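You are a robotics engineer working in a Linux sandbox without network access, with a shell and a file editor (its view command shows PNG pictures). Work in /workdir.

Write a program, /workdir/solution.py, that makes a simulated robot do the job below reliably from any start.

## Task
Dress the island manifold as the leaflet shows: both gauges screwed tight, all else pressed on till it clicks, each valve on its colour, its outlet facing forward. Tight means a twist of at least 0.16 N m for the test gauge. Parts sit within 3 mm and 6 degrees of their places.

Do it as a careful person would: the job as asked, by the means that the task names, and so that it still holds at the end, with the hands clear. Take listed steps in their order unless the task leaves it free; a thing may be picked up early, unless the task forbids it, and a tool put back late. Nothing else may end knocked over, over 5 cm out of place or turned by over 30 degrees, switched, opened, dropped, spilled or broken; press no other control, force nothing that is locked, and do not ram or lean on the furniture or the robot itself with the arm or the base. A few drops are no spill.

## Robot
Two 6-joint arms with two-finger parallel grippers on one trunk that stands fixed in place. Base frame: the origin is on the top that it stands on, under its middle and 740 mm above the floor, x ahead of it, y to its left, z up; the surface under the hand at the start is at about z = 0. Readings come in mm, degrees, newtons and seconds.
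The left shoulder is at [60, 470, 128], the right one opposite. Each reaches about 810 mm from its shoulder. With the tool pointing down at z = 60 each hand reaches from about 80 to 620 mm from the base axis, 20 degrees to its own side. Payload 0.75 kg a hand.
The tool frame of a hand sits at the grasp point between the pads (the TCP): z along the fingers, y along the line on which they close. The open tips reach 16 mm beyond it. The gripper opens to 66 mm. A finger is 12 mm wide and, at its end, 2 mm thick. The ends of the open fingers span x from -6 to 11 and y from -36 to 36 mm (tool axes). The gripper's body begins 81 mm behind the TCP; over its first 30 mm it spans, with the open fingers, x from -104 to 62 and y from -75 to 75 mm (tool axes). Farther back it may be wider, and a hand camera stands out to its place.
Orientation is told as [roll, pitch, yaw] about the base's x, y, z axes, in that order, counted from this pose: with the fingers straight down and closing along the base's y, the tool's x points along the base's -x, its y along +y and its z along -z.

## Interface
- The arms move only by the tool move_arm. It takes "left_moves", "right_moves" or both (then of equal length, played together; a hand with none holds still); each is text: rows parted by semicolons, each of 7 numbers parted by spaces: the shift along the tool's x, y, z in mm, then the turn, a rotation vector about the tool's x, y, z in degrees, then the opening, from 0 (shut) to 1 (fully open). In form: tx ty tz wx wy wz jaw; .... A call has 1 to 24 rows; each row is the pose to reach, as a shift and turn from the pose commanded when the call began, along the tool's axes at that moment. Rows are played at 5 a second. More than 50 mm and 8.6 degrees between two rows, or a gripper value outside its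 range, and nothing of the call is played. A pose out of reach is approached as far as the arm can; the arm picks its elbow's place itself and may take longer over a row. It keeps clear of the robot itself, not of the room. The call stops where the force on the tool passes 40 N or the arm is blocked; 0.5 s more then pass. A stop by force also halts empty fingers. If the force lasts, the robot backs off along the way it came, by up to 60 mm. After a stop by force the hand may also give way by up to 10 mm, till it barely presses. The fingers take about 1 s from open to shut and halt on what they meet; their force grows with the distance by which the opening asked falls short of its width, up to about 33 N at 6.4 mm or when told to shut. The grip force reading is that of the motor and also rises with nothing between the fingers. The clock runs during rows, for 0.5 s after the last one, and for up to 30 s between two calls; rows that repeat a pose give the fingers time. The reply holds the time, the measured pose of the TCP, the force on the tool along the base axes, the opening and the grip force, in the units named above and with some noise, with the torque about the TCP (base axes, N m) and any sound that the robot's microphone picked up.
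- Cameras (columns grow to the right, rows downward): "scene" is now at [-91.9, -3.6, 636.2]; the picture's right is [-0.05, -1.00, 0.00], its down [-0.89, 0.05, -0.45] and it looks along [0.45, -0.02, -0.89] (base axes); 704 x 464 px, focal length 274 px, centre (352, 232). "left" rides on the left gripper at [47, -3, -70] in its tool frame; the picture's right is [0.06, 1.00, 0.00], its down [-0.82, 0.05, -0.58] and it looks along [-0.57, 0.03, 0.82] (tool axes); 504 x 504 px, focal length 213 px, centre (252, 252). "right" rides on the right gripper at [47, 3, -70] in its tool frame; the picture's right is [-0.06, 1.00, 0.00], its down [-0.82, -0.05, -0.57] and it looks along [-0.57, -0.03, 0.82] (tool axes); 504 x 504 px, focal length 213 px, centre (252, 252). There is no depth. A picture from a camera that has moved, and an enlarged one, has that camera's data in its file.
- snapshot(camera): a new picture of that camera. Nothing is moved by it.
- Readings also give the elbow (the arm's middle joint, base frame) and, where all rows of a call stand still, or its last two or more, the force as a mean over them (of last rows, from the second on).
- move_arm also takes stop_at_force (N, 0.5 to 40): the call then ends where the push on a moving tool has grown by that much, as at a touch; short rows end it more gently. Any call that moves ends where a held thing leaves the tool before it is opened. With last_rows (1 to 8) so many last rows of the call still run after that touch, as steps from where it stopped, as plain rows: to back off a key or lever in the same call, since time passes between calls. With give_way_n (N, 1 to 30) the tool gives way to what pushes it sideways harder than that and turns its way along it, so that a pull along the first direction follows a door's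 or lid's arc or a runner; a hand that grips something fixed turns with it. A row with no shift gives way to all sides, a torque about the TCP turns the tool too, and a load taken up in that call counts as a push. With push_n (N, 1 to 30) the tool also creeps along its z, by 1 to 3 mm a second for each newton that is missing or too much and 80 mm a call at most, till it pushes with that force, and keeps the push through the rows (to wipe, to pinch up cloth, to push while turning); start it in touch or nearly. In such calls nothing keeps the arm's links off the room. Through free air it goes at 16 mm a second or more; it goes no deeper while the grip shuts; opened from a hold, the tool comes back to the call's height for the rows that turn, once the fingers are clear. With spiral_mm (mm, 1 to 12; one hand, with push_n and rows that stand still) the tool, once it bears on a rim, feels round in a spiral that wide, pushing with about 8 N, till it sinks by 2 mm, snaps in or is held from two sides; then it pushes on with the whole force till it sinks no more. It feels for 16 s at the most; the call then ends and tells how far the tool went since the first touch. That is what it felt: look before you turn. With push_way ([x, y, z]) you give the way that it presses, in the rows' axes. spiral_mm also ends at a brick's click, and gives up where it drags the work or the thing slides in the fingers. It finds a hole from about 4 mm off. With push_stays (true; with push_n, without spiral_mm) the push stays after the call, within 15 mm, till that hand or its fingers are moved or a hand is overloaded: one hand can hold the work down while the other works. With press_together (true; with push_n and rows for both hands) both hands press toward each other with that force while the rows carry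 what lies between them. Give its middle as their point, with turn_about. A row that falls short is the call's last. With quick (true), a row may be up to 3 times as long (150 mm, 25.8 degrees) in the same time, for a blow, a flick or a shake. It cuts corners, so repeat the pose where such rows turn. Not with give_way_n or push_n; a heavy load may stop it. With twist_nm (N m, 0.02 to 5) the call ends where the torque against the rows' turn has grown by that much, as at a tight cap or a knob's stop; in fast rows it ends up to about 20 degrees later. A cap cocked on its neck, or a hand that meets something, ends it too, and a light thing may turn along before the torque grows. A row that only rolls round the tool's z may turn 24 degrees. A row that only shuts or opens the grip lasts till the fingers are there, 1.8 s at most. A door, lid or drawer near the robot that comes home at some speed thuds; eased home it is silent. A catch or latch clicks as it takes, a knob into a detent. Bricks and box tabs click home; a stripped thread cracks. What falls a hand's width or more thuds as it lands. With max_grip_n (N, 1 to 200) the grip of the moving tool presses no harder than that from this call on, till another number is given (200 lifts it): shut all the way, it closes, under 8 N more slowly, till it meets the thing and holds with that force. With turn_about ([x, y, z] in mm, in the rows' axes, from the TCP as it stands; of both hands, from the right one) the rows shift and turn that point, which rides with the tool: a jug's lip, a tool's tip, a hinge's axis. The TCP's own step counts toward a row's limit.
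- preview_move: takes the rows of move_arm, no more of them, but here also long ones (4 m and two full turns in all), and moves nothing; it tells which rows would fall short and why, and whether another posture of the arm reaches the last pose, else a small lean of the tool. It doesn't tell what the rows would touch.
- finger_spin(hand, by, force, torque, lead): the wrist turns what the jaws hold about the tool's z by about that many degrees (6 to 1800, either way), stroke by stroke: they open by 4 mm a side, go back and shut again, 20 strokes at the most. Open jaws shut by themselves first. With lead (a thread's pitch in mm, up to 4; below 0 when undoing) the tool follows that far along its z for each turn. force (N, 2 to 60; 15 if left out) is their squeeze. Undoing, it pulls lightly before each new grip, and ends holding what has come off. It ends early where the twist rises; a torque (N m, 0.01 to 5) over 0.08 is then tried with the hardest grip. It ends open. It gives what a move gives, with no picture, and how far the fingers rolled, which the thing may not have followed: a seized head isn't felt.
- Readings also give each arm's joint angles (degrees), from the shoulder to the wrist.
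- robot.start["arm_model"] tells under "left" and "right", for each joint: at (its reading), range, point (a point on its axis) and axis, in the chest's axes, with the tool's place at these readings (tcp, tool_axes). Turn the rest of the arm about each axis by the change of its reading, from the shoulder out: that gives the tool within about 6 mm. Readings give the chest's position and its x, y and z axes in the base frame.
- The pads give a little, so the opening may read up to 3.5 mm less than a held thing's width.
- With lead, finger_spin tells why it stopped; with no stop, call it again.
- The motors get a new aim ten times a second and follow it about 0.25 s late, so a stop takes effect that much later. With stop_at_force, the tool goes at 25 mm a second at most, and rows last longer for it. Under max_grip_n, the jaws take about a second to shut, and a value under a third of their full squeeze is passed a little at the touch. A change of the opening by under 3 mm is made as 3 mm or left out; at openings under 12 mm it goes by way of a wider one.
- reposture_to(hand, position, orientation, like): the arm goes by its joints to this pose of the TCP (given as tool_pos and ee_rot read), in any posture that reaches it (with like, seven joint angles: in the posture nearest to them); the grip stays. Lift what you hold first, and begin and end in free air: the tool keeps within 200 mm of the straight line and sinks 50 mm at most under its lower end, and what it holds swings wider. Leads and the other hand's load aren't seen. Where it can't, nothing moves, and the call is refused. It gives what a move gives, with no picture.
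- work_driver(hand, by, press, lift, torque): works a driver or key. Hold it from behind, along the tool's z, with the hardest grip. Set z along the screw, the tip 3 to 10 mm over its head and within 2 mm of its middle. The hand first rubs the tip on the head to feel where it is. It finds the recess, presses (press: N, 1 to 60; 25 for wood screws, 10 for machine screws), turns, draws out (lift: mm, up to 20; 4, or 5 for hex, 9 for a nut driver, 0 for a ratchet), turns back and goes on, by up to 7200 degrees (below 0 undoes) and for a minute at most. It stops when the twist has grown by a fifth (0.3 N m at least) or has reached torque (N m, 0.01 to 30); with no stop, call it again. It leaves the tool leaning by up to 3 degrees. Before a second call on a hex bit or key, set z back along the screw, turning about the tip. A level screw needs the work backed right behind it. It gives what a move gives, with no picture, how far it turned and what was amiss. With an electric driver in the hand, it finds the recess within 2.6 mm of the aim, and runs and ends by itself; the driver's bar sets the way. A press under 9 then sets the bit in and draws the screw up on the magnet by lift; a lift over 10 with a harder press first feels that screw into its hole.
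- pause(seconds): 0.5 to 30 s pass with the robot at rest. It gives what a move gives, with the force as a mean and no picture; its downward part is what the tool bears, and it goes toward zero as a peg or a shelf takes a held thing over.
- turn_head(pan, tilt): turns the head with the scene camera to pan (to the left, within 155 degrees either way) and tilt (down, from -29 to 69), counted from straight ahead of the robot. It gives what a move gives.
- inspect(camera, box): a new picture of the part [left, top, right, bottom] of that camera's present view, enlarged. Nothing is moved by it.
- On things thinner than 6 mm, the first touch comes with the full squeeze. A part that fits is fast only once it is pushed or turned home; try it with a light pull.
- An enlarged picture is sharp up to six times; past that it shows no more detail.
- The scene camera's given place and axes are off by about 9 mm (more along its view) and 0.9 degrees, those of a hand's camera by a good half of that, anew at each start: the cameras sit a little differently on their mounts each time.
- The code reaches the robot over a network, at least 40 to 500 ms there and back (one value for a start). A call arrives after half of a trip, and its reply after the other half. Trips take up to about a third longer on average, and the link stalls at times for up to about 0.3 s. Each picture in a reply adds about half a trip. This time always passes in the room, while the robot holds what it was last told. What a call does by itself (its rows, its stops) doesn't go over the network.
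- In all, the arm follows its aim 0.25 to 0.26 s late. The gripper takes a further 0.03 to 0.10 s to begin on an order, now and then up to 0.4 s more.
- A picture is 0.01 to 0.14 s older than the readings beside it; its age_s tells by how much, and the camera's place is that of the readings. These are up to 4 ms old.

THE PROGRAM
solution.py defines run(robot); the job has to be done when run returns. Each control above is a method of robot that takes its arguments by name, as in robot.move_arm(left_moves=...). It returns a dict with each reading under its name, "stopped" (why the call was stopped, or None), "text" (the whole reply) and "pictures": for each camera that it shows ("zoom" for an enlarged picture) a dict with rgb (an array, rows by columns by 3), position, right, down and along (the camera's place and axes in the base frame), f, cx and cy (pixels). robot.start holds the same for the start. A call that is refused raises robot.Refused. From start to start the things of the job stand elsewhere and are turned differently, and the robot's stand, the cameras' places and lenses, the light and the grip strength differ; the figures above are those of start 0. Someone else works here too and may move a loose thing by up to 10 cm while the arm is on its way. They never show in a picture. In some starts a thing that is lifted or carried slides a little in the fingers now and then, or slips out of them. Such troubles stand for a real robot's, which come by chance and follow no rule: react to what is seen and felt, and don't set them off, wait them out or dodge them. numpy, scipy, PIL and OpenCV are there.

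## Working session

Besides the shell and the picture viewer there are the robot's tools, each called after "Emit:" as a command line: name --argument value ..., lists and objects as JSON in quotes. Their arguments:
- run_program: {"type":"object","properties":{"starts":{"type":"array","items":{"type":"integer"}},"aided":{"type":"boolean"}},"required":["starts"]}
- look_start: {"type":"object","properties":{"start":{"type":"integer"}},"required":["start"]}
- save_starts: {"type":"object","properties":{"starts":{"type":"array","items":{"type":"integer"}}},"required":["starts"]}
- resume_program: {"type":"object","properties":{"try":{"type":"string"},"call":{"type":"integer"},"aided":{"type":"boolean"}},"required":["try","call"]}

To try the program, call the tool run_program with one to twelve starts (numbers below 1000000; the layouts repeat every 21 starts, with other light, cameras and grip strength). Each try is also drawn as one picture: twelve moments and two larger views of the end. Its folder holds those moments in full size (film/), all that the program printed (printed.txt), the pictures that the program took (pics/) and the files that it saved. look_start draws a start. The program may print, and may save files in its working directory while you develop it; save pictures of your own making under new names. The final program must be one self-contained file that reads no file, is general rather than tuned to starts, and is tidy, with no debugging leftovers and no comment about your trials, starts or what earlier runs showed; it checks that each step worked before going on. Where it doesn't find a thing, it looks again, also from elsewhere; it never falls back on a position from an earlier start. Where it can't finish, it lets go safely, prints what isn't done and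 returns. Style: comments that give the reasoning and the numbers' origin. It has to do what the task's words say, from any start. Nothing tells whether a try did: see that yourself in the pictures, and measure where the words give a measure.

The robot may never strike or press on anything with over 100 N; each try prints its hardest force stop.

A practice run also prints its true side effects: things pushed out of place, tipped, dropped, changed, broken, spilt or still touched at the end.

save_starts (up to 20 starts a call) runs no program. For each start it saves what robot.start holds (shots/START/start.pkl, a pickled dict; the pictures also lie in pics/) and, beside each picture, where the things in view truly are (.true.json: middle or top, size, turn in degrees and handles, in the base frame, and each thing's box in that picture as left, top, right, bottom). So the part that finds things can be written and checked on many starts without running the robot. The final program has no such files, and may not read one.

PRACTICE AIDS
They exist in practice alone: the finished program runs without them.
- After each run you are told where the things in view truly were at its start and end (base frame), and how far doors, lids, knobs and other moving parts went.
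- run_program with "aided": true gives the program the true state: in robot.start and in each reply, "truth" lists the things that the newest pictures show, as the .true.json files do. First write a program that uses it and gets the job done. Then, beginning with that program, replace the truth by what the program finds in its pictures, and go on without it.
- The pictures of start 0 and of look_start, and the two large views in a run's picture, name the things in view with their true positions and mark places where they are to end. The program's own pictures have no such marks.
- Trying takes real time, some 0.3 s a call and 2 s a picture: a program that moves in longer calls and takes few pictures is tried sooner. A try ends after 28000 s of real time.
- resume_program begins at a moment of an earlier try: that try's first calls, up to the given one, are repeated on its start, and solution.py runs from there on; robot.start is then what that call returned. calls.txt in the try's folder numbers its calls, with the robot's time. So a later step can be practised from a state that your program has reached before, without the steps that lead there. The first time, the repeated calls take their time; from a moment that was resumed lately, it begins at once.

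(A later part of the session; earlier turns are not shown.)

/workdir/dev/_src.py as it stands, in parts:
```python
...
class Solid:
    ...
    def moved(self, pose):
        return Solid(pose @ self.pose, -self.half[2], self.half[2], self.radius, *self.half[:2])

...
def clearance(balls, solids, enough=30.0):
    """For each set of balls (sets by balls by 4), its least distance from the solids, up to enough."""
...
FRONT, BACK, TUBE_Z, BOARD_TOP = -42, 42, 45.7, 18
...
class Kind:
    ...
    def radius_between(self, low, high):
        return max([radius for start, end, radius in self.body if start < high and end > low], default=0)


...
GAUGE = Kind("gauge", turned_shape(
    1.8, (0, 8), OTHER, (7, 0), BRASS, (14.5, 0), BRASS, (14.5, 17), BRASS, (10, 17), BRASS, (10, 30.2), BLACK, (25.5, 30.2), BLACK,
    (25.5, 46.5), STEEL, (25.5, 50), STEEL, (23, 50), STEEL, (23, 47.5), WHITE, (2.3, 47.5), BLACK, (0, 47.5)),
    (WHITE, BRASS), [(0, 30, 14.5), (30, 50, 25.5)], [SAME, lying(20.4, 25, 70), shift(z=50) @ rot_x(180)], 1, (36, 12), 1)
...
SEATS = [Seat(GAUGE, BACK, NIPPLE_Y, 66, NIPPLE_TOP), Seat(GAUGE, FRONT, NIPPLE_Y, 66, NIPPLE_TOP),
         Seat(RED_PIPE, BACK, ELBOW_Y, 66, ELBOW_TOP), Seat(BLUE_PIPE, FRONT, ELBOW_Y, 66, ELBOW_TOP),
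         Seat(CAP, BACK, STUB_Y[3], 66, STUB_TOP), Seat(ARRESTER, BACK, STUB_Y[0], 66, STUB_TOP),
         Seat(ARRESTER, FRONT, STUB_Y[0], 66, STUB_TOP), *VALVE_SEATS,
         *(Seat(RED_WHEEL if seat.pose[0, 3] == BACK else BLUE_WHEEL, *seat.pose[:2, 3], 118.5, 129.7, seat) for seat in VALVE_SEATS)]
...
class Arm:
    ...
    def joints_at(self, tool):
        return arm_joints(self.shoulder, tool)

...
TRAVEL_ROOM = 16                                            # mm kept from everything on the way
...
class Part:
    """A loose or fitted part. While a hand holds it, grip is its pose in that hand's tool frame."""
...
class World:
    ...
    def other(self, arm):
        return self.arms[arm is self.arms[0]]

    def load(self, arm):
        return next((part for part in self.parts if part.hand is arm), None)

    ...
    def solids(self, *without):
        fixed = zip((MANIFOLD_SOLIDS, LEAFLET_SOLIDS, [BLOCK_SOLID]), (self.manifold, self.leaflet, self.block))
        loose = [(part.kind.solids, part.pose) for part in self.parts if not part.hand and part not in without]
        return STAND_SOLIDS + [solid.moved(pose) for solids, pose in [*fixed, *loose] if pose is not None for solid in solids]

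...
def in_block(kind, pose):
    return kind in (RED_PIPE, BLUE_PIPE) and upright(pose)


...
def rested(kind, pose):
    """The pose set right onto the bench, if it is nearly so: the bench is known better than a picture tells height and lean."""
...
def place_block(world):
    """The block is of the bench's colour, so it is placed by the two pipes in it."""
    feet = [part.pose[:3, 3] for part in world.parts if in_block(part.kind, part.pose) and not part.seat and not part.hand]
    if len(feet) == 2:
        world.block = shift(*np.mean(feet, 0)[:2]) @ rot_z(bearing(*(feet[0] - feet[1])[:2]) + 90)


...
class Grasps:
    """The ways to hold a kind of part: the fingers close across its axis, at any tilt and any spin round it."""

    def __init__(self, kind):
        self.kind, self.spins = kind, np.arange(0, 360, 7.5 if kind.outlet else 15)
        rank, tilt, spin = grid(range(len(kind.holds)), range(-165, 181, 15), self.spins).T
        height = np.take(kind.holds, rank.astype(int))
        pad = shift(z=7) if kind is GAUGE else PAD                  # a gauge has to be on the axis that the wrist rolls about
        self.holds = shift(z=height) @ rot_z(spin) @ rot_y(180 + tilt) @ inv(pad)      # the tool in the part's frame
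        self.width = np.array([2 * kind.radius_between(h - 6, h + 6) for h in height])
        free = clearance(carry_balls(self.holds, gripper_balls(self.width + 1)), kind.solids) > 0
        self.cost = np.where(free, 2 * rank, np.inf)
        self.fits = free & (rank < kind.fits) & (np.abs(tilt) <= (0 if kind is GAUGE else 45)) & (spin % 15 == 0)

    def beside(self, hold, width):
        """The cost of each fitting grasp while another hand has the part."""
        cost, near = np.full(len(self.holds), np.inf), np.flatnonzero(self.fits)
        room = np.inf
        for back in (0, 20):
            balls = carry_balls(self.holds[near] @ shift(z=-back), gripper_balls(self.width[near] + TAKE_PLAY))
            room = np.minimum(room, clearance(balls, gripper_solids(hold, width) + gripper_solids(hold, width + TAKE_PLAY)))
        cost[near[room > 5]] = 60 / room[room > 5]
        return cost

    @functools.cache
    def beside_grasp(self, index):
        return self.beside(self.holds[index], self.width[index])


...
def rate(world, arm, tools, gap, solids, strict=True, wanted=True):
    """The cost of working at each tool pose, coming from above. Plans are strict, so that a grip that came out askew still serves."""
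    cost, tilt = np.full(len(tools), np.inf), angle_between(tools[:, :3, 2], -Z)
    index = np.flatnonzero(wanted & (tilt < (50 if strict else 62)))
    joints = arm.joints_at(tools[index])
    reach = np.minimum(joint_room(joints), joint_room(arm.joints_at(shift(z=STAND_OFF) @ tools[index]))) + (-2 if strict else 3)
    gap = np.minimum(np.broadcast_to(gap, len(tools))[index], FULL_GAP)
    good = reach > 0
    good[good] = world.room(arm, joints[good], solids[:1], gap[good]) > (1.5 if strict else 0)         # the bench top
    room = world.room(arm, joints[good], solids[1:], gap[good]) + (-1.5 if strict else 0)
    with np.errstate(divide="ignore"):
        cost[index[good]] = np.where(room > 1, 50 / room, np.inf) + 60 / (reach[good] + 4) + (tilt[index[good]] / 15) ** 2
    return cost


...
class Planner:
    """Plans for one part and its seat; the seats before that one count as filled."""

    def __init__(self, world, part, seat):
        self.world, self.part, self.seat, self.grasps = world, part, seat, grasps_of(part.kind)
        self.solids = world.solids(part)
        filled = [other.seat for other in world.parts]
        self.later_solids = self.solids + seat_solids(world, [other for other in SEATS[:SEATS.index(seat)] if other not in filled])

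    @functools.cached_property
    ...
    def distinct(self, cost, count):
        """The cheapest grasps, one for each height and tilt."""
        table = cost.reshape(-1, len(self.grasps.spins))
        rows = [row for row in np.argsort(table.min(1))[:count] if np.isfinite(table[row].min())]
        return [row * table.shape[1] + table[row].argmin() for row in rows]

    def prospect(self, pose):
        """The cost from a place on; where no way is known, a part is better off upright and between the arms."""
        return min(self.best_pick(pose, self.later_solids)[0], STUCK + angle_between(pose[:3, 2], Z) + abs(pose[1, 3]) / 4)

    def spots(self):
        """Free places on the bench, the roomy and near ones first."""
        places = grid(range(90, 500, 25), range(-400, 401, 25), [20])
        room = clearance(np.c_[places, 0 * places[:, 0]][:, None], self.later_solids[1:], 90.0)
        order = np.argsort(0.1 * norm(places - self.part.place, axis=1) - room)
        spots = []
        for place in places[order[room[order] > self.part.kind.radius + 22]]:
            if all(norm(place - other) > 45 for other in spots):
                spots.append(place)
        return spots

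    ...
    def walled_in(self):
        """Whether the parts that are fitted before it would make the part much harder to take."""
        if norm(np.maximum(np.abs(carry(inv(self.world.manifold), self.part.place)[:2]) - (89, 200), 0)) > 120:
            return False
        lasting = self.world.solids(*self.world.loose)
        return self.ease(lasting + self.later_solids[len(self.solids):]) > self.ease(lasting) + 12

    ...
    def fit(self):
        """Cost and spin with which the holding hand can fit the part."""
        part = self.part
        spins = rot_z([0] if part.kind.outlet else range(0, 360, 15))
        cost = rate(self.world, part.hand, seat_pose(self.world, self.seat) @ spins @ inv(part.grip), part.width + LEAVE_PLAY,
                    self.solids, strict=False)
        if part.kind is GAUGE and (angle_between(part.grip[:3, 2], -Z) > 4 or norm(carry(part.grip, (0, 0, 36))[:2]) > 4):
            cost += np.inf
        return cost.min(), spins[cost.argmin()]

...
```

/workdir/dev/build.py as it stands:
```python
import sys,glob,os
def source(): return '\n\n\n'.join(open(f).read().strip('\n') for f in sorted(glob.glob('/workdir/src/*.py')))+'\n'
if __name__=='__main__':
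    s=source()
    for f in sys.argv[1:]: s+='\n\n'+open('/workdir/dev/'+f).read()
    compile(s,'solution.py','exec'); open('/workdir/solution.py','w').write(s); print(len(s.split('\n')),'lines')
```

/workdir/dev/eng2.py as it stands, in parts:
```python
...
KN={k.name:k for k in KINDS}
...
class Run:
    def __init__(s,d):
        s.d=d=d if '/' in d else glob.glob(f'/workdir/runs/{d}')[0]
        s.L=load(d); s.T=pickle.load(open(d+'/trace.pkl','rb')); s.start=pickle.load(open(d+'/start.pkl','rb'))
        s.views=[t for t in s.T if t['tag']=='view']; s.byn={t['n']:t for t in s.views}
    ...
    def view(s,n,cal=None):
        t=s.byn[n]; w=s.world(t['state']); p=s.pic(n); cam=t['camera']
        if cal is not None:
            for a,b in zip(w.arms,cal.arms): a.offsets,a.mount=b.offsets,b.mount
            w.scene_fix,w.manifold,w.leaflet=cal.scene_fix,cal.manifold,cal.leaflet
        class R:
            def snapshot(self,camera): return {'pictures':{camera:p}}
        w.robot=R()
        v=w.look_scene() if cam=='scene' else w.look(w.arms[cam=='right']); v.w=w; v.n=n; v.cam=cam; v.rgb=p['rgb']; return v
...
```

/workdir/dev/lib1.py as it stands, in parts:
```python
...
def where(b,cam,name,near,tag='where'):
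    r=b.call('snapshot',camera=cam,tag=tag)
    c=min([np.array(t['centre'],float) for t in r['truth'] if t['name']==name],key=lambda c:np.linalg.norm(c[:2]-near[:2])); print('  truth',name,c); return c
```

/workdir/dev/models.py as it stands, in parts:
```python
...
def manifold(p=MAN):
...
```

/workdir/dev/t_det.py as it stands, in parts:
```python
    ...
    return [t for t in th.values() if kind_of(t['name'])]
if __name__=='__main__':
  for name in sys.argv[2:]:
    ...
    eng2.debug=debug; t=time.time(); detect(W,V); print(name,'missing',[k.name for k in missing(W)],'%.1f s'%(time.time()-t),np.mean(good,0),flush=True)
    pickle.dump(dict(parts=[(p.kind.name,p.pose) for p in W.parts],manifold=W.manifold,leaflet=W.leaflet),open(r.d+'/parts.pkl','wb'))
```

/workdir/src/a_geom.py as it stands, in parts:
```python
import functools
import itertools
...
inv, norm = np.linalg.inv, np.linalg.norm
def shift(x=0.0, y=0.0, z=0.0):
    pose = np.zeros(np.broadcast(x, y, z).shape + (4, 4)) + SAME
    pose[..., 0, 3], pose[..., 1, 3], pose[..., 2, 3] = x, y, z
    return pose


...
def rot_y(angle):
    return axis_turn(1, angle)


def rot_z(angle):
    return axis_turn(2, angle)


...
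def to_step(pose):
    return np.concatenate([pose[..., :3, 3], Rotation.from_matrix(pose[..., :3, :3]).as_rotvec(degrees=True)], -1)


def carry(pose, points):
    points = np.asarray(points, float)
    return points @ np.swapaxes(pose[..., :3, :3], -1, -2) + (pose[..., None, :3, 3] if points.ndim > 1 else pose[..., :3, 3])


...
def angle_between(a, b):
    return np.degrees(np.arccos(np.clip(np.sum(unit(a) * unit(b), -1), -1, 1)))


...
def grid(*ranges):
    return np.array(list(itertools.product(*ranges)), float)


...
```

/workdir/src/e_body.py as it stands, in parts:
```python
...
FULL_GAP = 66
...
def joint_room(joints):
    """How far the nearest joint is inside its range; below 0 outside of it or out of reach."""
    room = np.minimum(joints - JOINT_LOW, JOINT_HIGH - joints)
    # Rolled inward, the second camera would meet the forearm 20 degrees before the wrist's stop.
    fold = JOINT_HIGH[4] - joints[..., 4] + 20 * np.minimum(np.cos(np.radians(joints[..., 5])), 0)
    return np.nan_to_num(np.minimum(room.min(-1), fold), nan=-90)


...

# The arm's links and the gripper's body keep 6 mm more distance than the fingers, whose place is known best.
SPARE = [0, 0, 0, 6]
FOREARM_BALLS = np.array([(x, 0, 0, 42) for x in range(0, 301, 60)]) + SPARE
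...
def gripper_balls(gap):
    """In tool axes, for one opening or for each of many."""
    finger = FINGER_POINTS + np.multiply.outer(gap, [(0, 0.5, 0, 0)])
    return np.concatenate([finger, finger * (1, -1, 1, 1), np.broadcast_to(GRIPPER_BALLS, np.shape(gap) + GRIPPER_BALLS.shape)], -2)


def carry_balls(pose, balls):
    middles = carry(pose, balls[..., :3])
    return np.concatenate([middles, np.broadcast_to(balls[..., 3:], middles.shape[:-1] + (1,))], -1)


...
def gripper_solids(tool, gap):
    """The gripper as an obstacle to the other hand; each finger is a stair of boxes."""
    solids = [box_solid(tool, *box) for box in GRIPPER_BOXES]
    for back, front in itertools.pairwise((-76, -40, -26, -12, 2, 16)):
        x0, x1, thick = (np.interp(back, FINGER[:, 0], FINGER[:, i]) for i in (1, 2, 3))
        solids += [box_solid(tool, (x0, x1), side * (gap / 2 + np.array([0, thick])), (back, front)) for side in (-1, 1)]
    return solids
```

View /workdir/pics/a.png

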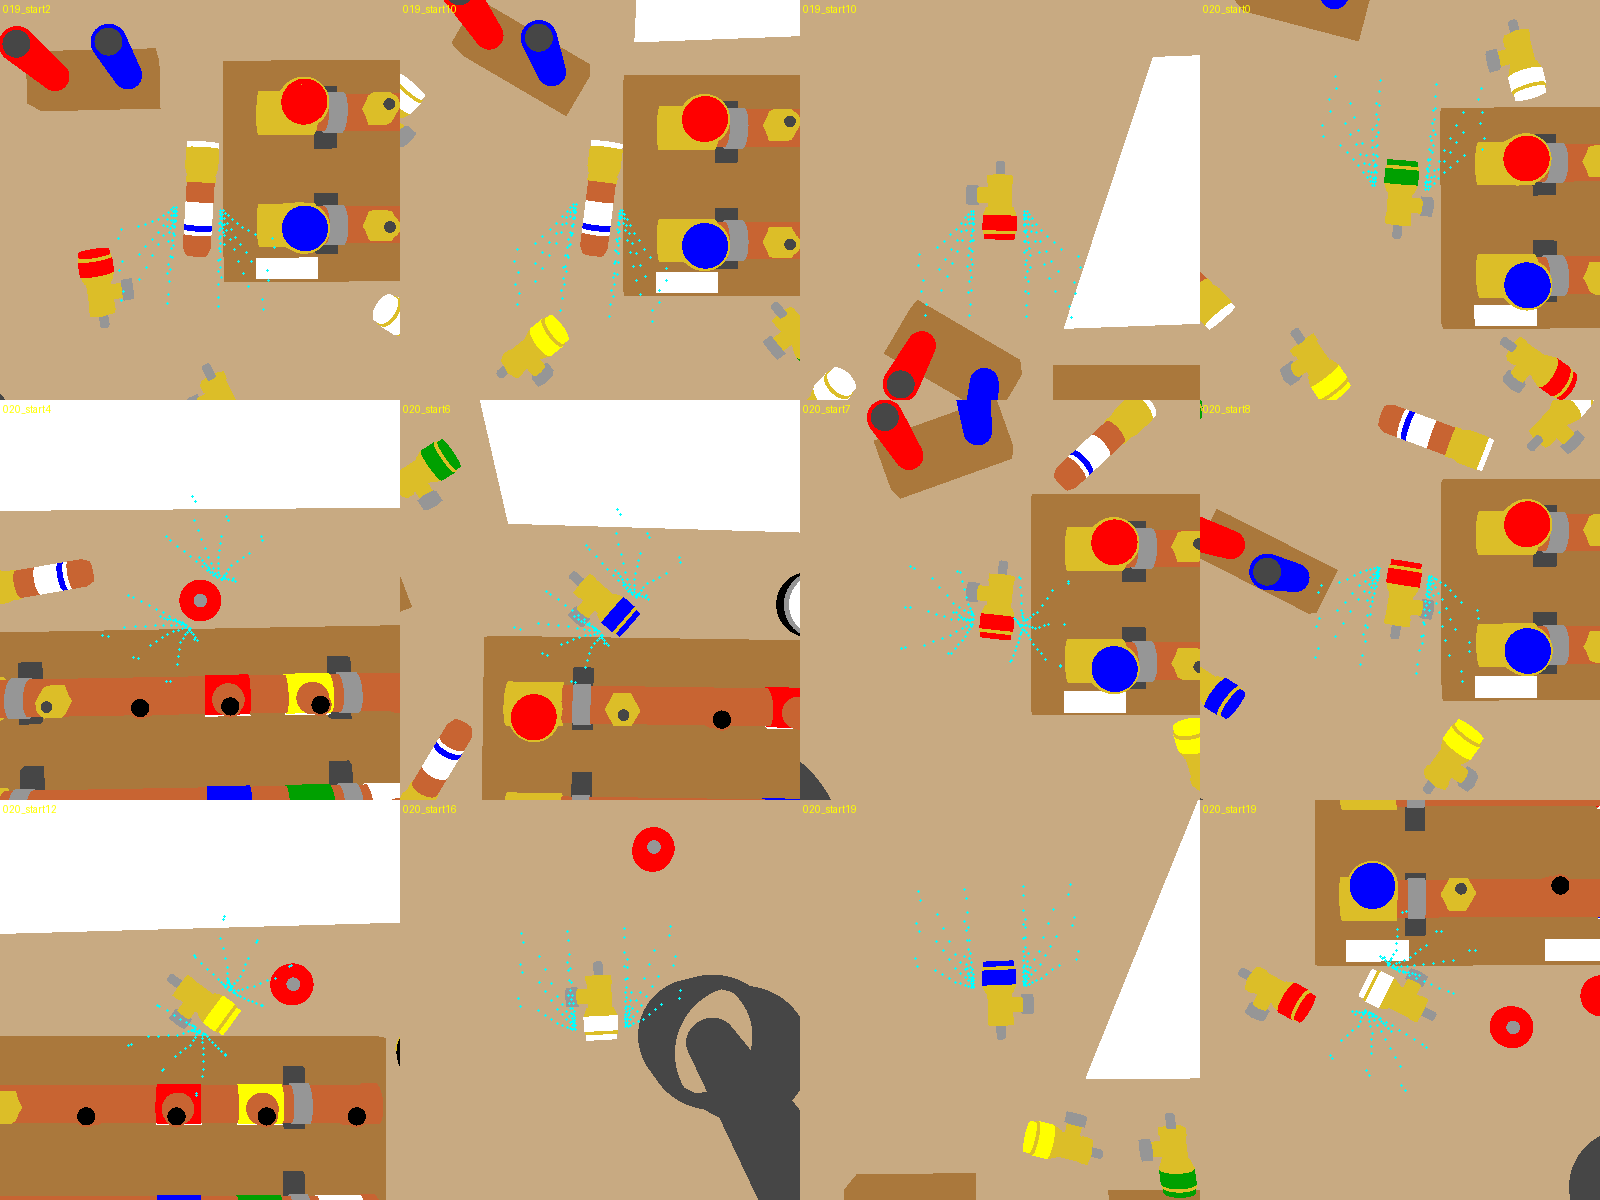

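```bash
cd /workdir/src; cat > j_plan.py <<'E'
# --------------------------------------------------------------------------------------------------
# Planning: which hand takes a part, how, and by what way it gets to its seat. A part goes there
# directly, or from hand to hand, or it is first set down where it can be taken better.
# Choices are rated in one measure of cost; an easy pick or fit costs about 5, an impossible one inf.
# --------------------------------------------------------------------------------------------------

PAD = shift(3, 0, 7)                # where the pads hold best, in tool axes: the tips then clear the bench beside a lying valve
TAKE_PLAY, LEAVE_PLAY = 7, 4        # how far from a part each finger is opened to take it and to let it go
# In a tight place one finger goes down closer to the part, or even wedges it aside: that finger's play, and the cost of it.
TIGHT_PLAYS = ((3, 8), (-1.5, 30))
STAND_OFF = 45                      # from where a hand looks before it goes in
EXTRA_STEP = 30                     # the cost of a handover, or of setting a part down and taking it again
STUCK = 300                         # costs above this stand for places from which no way to the seat is known yet

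# hold: the tool's pose in the part's frame; width: the part's between the pads; gap: the opening on the way in.
Pick = collections.namedtuple("Pick", "cost arm hold width gap", defaults=(np.inf, None, None, None, None))


def cheapest(*choices):
    return min(choices, key=lambda choice: choice[0])


class Grasps:
    """The ways to hold a kind of part: the fingers close across its axis, at any tilt and any spin round it."""

    def __init__(self, kind):
        self.spins = np.arange(0, 360, 7.5)
        rank, self.tilt, self.spin = grid(range(len(kind.holds)), range(-165, 181, 15), self.spins).T
        height = np.take(kind.holds, rank.astype(int))
        pad = shift(z=7) if kind is GAUGE else PAD                  # a gauge has to be on the axis that the wrist rolls about
        self.holds = shift(z=height) @ rot_z(self.spin) @ rot_y(180 + self.tilt) @ inv(pad)
        self.width = np.array([2 * kind.radius_between(h - 6, h + 6) for h in height])
        free = clearance(carry_balls(self.holds, gripper_balls(self.width + 1)), kind.solids) > 0
        self.cost = np.where(free, 2 * rank, np.inf)
        self.fits = free & (rank < kind.fits) & (np.abs(self.tilt) <= (0 if kind is GAUGE else 45)) & (self.spin % 15 == 0)

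    def beside(self, hold, width):
        """The cost of each fitting grasp while the other hand has the part."""
        cost, near = np.full(len(self.holds), np.inf), np.flatnonzero(self.fits)
        for back, gap in ((0, width), (0, width + 2 * TAKE_PLAY), (20, width)):
            balls = carry_balls(self.holds[near] @ shift(z=-back), gripper_balls(self.width[near] + 2 * TAKE_PLAY))
            room = clearance(balls, gripper_solids(hold, gap), 15.0)
            cost[near] = np.where(room > 5, np.maximum(60 / np.maximum(room, 5), np.nan_to_num(cost[near], posinf=0)), np.inf)
            near = near[room > 5]
        return cost

    @functools.cache
    def beside_grasp(self, index):
        return self.beside(self.holds[index], self.width[index])

    def distinct(self, cost, count):
        """The cheapest grasps, one for each height and tilt."""
        table = cost.reshape(-1, len(self.spins))
        rows = [row for row in np.argsort(table.min(1))[:count] if np.isfinite(table[row].min())]
        return [row * len(self.spins) + table[row].argmin() for row in rows]


grasps_of = functools.cache(Grasps)


def tips_height(tools, gap):
    return tools[:, 2, 3] + 3 * tools[:, 2, 0] + 16 * tools[:, 2, 2] - 4 * np.abs(tools[:, 2, 0]) - (gap / 2 + 2) * np.abs(tools[:, 2, 1])


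def rate(world, arm, tools, gap, solids, strict=True, wanted=True):
    """The cost of working at each tool pose, coming from above. Plans are strict, so that a grip that came out askew still serves."""
    cost, tilt = np.full(len(tools), np.inf), angle_between(tools[:, :3, 2], -Z)
    gap = np.minimum(np.broadcast_to(gap, len(tools)), FULL_GAP)
    index = np.flatnonzero(wanted & (tilt < (50 if strict else 62)) & (tips_height(tools, gap) > (1 if strict else -1)))
    joints = arm.joints_at(tools[index])
    reach = np.minimum(joint_room(joints), joint_room(arm.joints_at(shift(z=STAND_OFF) @ tools[index]))) + (-2 if strict else 3)
    index, joints, reach = index[reach > 0], joints[reach > 0], reach[reach > 0]
    room = world.room(arm, joints, solids[1:], gap[index]) + (-1 if strict else 1)       # the first solid is the bench
    cost[index] = np.where(room > 0, 60 / (np.maximum(room, 0) + 1), np.inf) + 60 / (reach + 4) + (tilt[index] / 15) ** 2
    return cost


def seat_pose(world, seat):
    return world.manifold @ seat.pose


def off_board(world, place):
    """How far a place is from the manifold's board, seen from above."""
    return norm(np.maximum(np.abs(carry(inv(world.manifold), place)[:2]) - (89, 200), 0))


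class Planner:
    """Plans for one part and its seat; the seats before that one count as filled."""

    def __init__(self, world, part, seat):
        self.world, self.part, self.seat, self.grasps = world, part, seat, grasps_of(part.kind)
        filled = [other.seat for other in world.parts]
        self.to_come = [solid.moved(seat_pose(world, other)) for other in SEATS[:SEATS.index(seat)] if other not in filled
                        for solid in other.kind.solids]
        self.solids = world.solids(part)

    @functools.cached_property
    def fit_cost(self):
        """For each arm, the cost of fitting the part with each grasp."""
        grasps, costs = self.grasps, {}
        for arm in self.world.arms:
            cost = grasps.cost + rate(self.world, arm, seat_pose(self.world, self.seat) @ grasps.holds, grasps.width + 2 * LEAVE_PLAY,
                                      self.solids + self.to_come, wanted=grasps.fits)
            if not self.part.kind.outlet:                           # a round part may go on at any spin
                cost = cost.reshape(-1, len(grasps.spins)).min(1).repeat(len(grasps.spins))
            costs[arm] = cost
        return costs

    def picks(self, arm, pose, solids):
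        """For each grasp, the best way to come by it at that pose: a Pick of arrays."""
        grasps, best = self.grasps, None
        floor = BOARD_TOP * (off_board(self.world, (pose @ self.part.kind.middle)[:3, 3]) == 0)
        wanted = np.isfinite(grasps.cost) & (grasps.spin % (15 if abs(pose[2, 2]) > 0.97 else 7.5) == 0)
        for play, extra, side in [(TAKE_PLAY, 0, 0), *((*tight, side) for tight in TIGHT_PLAYS for side in (-1, 1))]:
            if best and best.cost.min() < extra + 8:
                break
            holds, gap = grasps.holds @ shift(y=side * (TAKE_PLAY - play) / 2), grasps.width + TAKE_PLAY + play
            # A hand that leans stays back, so that its lower tip clears the bench; the part is then held nearer the tips.
            back = np.clip(1.1 * (floor + 2.2 - tips_height(pose @ holds, gap)), 0, 5.5)
            holds = holds @ shift(z=-back)
            cost = grasps.cost + extra + 1.5 * back + rate(self.world, arm, pose @ holds, gap, solids, wanted=wanted)
            for failed in (tool for hand, tool in self.part.failed if hand is arm):
                miss = to_step(inv(failed) @ pose @ holds)
                cost += 40 * ((norm(miss[:, :3], axis=1) < 25) & (norm(miss[:, 3:], axis=1) < 25))
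            best = best or Pick(cost, [arm] * len(cost), holds, grasps.width, gap)
            better = cost < best.cost
            best.cost[better], best.hold[better], best.gap[better] = cost[better], holds[better], gap[better]
        return best

    def best_pick(self, pose, solids):
        """The pick of the best way from pose to the seat without setting the part down, with the whole way's cost."""
        best = Pick()
        for arm in self.world.arms:
            picks, taker_cost = self.picks(arm, pose, solids), self.fit_cost[self.world.other(arm)]
            total = picks.cost + self.fit_cost[arm]
            for index in self.grasps.distinct(picks.cost, 12):
                if picks.cost[index] + EXTRA_STEP + taker_cost.min() < min(best.cost, total.min()):
                    handed = picks.cost[index] + EXTRA_STEP + np.min(taker_cost + self.grasps.beside_grasp(index))
                    total[index] = min(total[index], handed)
            best = cheapest(best, Pick(total.min(), *(field[total.argmin()] for field in picks[1:])))
        return best

    def prospect(self, pose):
        """The cost from a place on; where no way is known, a part is better off upright and between the arms."""
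        return min(self.best_pick(pose, self.solids + self.to_come).cost, STUCK + angle_between(pose[:3, 2], Z) + abs(pose[1, 3]) / 4)

    def spots(self):
        """Free places on the bench, the roomy and near ones first."""
        places = grid(range(90, 500, 25), range(-400, 401, 25), [20])
        room = clearance(np.c_[places, 0 * places[:, 0]][:, None], self.solids[1:], 90.0)
        order = np.argsort(0.1 * norm(places - self.part.place, axis=1) - room)
        spots = []
        for place in places[order[room[order] > self.part.kind.radius + 22]]:
            if all(norm(place - other) > 45 for other in spots):
                spots.append(place)
        return spots

    def best_put(self, picks, strict=True):
        """Which of the picks, and which resting pose to set the part down in, lead on best: cost, pick and pose."""
        kind, best = self.part.kind, (np.inf, Pick(), None)
        rests = [rest for rest in kind.rests if not in_block(kind, rest) and rest[2, 2] > self.part.pose[2, 2] - 0.5]
        for count, spot in enumerate(self.spots() if picks else []):
            for rest in rests:
                spins = rot_z([0] if kind.outlet or abs(rest[2, 2]) > 0.97 else range(0, 360, 10))
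                poses = shift(*spot[:2]) @ rot_z(range(0, 360, 15))[:, None] @ shift(*-(rest @ kind.middle)[:2, 3]) @ rest @ spins
                poses = poses.reshape(-1, 4, 4)
                puts = [pick.cost + rate(self.world, pick.arm, poses @ pick.hold, pick.width + 2 * LEAVE_PLAY, self.solids, strict)
                        for pick in picks]
                choice, turn = np.unravel_index(np.argmin(puts), np.shape(puts))
                cost = puts[choice][turn] + EXTRA_STEP + 0.5 * count
                if cost + 10 < best[0]:
                    best = cheapest(best, (cost + self.prospect(rested(kind, poses[turn])), picks[choice], poses[turn]))
            if best[0] < min(pick.cost for pick in picks) + 60 + 6 * count:      # the longer the search, the less choosy
                break
        return best

    def pick_to_move(self):
        choices = []
        for arm in self.world.arms:
            picks = self.picks(arm, self.part.pose, self.solids)
            choices += [Pick(*(field[index] for field in picks)) for index in self.grasps.distinct(picks.cost, 8)]
        cost, pick, _ = self.best_put(choices)
        return pick._replace(cost=cost)

    def pick(self):
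        best = self.best_pick(self.part.pose, self.solids)
        return best if best.cost < 90 else cheapest(best, self.pick_to_move())

    def ease(self, solids):
        return min(self.picks(arm, self.part.pose, solids).cost.min() for arm in self.world.arms)

    def walled_in(self):
        """Whether the parts that are fitted before it would make the part much harder to take."""
        lasting = self.world.solids(*self.world.loose)
        return off_board(self.world, self.part.place) < 120 and self.ease(lasting + self.to_come) > self.ease(lasting) + 15

    def blocker(self):
        """The loose part that is most in the way of taking this one, if any is."""
        near = [other for other in self.world.loose if other is not self.part and norm(other.place - self.part.place) < 130]
        if near and self.ease(self.world.solids(self.part, *near)) + 40 < self.ease(self.solids):
            return min(near, key=lambda other: (self.ease(self.world.solids(self.part, other)), norm(other.place - self.part.place)))
        return None

    def fit(self):
        """Cost and spin with which the holding hand can fit the part."""
        part = self.part
        spins = rot_z([0] if part.kind.outlet else range(0, 360, 15))
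        tools = seat_pose(self.world, self.seat) @ spins @ inv(part.grip)
        cost = rate(self.world, part.hand, tools, part.width + 2 * LEAVE_PLAY, self.solids, strict=False)
        if part.kind is GAUGE and (angle_between(part.grip[:3, 2], -Z) > 4 or norm(carry(part.grip, (0, 0, 36))[:2]) > 4):
            cost += np.inf
        return cost.min(), spins[cost.argmin()]

    def handover(self):
        """The other hand's pick, and the part's pose in the air for it."""
        world, part, grasps = self.world, self.part, self.grasps
        giver, taker = part.hand, world.other(part.hand)
        cost = self.fit_cost[taker] + grasps.beside(inv(part.grip), part.width)
        # In front of the manifold, and rather low, where a part that slips doesn't fall far.
        x, y, z, heading, slope, spin = grid((150, 230), (-70, 0, 70), (130, 200, 270), range(0, 360, 30), (0, 30, 60, 90), range(0, 360, 30)).T
        poses = shift(x, y, z) @ rot_z(heading) @ rot_y(slope) @ rot_z(spin) @ inv(part.kind.middle)
        way = shift(z=[0, -STAND_OFF])
        gives = giver.joints_at((poses @ inv(part.grip))[:, None] @ way)
        reached = joint_room(gives).min(1) > 5
        poses, gives, effort = poses[reached], gives[reached], 150 / joint_room(gives[reached]).min(1) + z[reached] / 40
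        found = []
        for index in (index for index in np.argsort(cost)[:10] if np.isfinite(cost[index])):
            takes = taker.joints_at((poses @ grasps.holds[index])[:, None] @ way)
            reach = joint_room(takes).min(1)
            found += [(cost[index] + effort[i] + 150 / reach[i], index, i, takes[i]) for i in np.flatnonzero(reach > 5)]
        for _, index, i, takes in sorted(found, key=lambda choice: choice[0]):
            if all(world.room(arm, joints, self.solids, FULL_GAP).min() > TRAVEL_ROOM + 4 for arm, joints in ((giver, gives[i]), (taker, takes))):
                width = grasps.width[index]
                return Pick(cost[index] + EXTRA_STEP, taker, grasps.holds[index], width, width + 2 * TAKE_PLAY), poses[i]
        return Pick(), None
E
sed -i 's/^import functools/import collections\nimport functools/' a_geom.py
sed -i 's/keep 6 mm more distance/keep 3 mm more distance/; s/^SPARE = \[0, 0, 0, 6\]/SPARE = [0, 0, 0, 3]/' e_body.py
cd ../dev; cat > t_plan.py <<'E'
from eng2 import *
def mkworld(d):
    r=Run(d); W=r.world(r.T[-1]['state']); P=pickle.load(open(d+'/parts.pkl','rb'))
    W.parts=[Part(KN[n],rested(KN[n],p)) for n,p in P['parts']]; W.manifold,W.leaflet=P['manifold'],P['leaflet']; place_block(W); return W
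def desc(part,k):
    h=(k.hold@PAD)[2,3]; T=part.pose@k.hold
    return '%s(%.0f,%.0f) h%.0f t%.0f lean%.0f play%.0f [%.0f]'%(k.arm.name[0],*part.place[:2],h,angle_between(k.hold[:3,2],-Z),abs(90-angle_between(T[:3,1],Z)),k.gap-k.width-7,k.cost)
def centred(hold):
    h=hold.copy(); c=(hold@PAD)[:3,3]; h[:3,3]-=hold[:3,1]*(c[:2]@hold[:2,1]); return h
for d in sys.argv[1:] if __name__=="__main__" else []:
    d=glob.glob('/workdir/runs/'+d)[0]; W=mkworld(d); print(d[-11:],W.manifold[:2,3]); t00=time.time()
    last=lambda p:[s for s in SEATS if s.kind is p.kind][-1]
    for p in W.loose:
        P=Planner(W,p,last(p))
        if P.walled_in():
            k=P.pick_to_move()
            if k.arm is None: b=P.blocker(); print('  EARLY stuck',p.kind.name,p.place.round(0),b and b.kind.name); continue
            c3,o,pose=P.best_put([k._replace(cost=0,hold=centred(k.hold))],False)
            print('  early',p.kind.name,desc(p,k),'ease %.0f'%P.ease(P.solids),pose[:3,3].round(0)); p.pose=rested(p.kind,pose)
    for seat in SEATS:
        t0=time.time(); out=[]
        for step in range(6):
            held=[p for p in W.parts if p.hand]
            if not held:
                k,part=min([(Planner(W,p,seat).pick(),p) for p in W.loose if p.kind is seat.kind],key=lambda o:o[0].cost)
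                if not np.isfinite(k.cost): b=Planner(W,part,seat).blocker(); out.append('NO PICK %s %s'%(part.place.round(0),b and b.kind.name)); W.parts.remove(part); break
                out.append(desc(part,k)); part.hand,part.grip,part.width=k.arm,inv(centred(k.hold)),k.width
            else:
                part=held[0]; P=Planner(W,part,seat); c,spin=P.fit()
                if c<60: out.append('fit [%.0f]'%c); part.hand=None; part.seat=seat; part.pose=seat_pose(W,seat); break
                k,pose=P.handover()
                if k.cost<90:
                    part.pose=pose; out.append('over '+desc(part,k)); part.hand,part.grip,part.width=k.arm,inv(k.hold),k.width; continue
                c3,o,pose=P.best_put([Pick(0,part.hand,inv(part.grip),part.width)],False)
                if pose is None: out.append('NO PUT'); part.hand=None; W.parts.remove(part); break
                out.append('put%s [%.0f]'%(pose[:3,3].round(0),c3)); part.hand=None; part.pose=rested(part.kind,pose)
        if any('NO' in o or 'play-' in o or 'play3' in o for o in out) or len(out)>3+(seat.kind is GAUGE) or max(float(o.split('[')[-1][:-1]) for o in out)>65 or (len(out)==2 and float(out[0].split('[')[-1][:-1])>45): print('  %-16s'%seat.name[:16],' > '.join(out).replace('. ',' ').replace('.]',']'),'%.1fs'%(time.time()-t0),flush=True)
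    print(time.time()-t00)
E
export OMP_NUM_THREADS=1 OPENBLAS_NUM_THREADS=1
(python3 t_plan.py 019_start2 019_start3 019_start10 020_start0 020_start4) > /tmp/a.txt 2>&1 &
(python3 t_plan.py 020_start6 020_start7 020_start8 020_start12 020_start16 020_start19) > /tmp/b.txt 2>&1; wait; cat /tmp/a.txt /tmp/b.txt
```

```text
/019_start2 [321.98  10.62]
  front arrester   l(298,230) h12 t90 lean30 play3 [87] > over r(230,0) h63 t15 lean0 play7 [39] > fit [5] 0.9s
  front white valv r(194,55) h14 t45 lean8 play7 [46] > fit [16] 1.5s
36.21214580535889
/019_start3 [322.09   8.54]
22.94702696800232
019_start10 [270.67 -39.66]
  front arrester   l(259,180) h12 t90 lean30 play3 [87] > over r(230,-70) h63 t0 lean26 play7 [38] > fit [4] 1.6s
  back red valve   l(498,205) h13 t90 lean22 play7 [70] > over r(150,-70) h45 t15 lean13 play7 [46] > fit [6] 0.9s
23.218737840652466
/020_start0 [318.51  12.79]
17.902519702911377
/020_start4 [321.57  14.04]
  early arrester l(450,134) h63 t90 lean0 play7 [90] ease 7 [385. 287.  14.]
  front arrester   l(340,275) h66 t45 lean15 play7 [47] > fit [13] 0.5s
  back red handwhe r(435,-0) h12 t30 lean0 play-2 [74] > fit [10] 1.3s
32.79242300987244
/020_start6 [328.1    4.51]
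  early blue valve l(450,110) h17 t90 lean8 play3 [124] ease 41 [148.  19.  14.]
  back yellow valv l(225,119) h45 t15 lean0 play7 [75] > put[140 225   0] [64] > l(140,225) h45 t30 lean0 play7 [29] > fit [11] 2.6s
36.65085315704346
/020_start7 [272.45  10.07]
  front gauge      l(398,-90) h38 t30 lean0 play7 [70] > put[165 300   0] [51] > l(165,300) h36 t0 lean0 play7 [9] > fit [4] 3.2s
  back red valve   l(276,236) h12 t105 lean14 play7 [70] > over r(150,0) h45 t15 lean13 play7 [45] > fit [6] 1.8s
20.989065170288086
/020_start8 [321.76  10.43]
21.500816106796265
020_start12 [321.58  14.65]
  back yellow valv r(441,-36) h16 t105 lean15 play3 [99] > over l(150,-70) h45 t30 lean14 play7 [51] > fit [10] 5.6s
27.01779317855835
020_start16 [316.82 -37.94]
  front white valv r(30,80) h13 t45 lean8 play-2 [76] > fit [16] 0.7s
19.95109796524048
020_start19 [275.28  58.5 ]
  early green valve l(399,208) h17 t90 lean0 play7 [94] ease 9 [265. 293.  14.]
  front white valv r(157,190) h14 t45 lean8 play-2 [82] > fit [16] 1.5s
26.78915524482727
```

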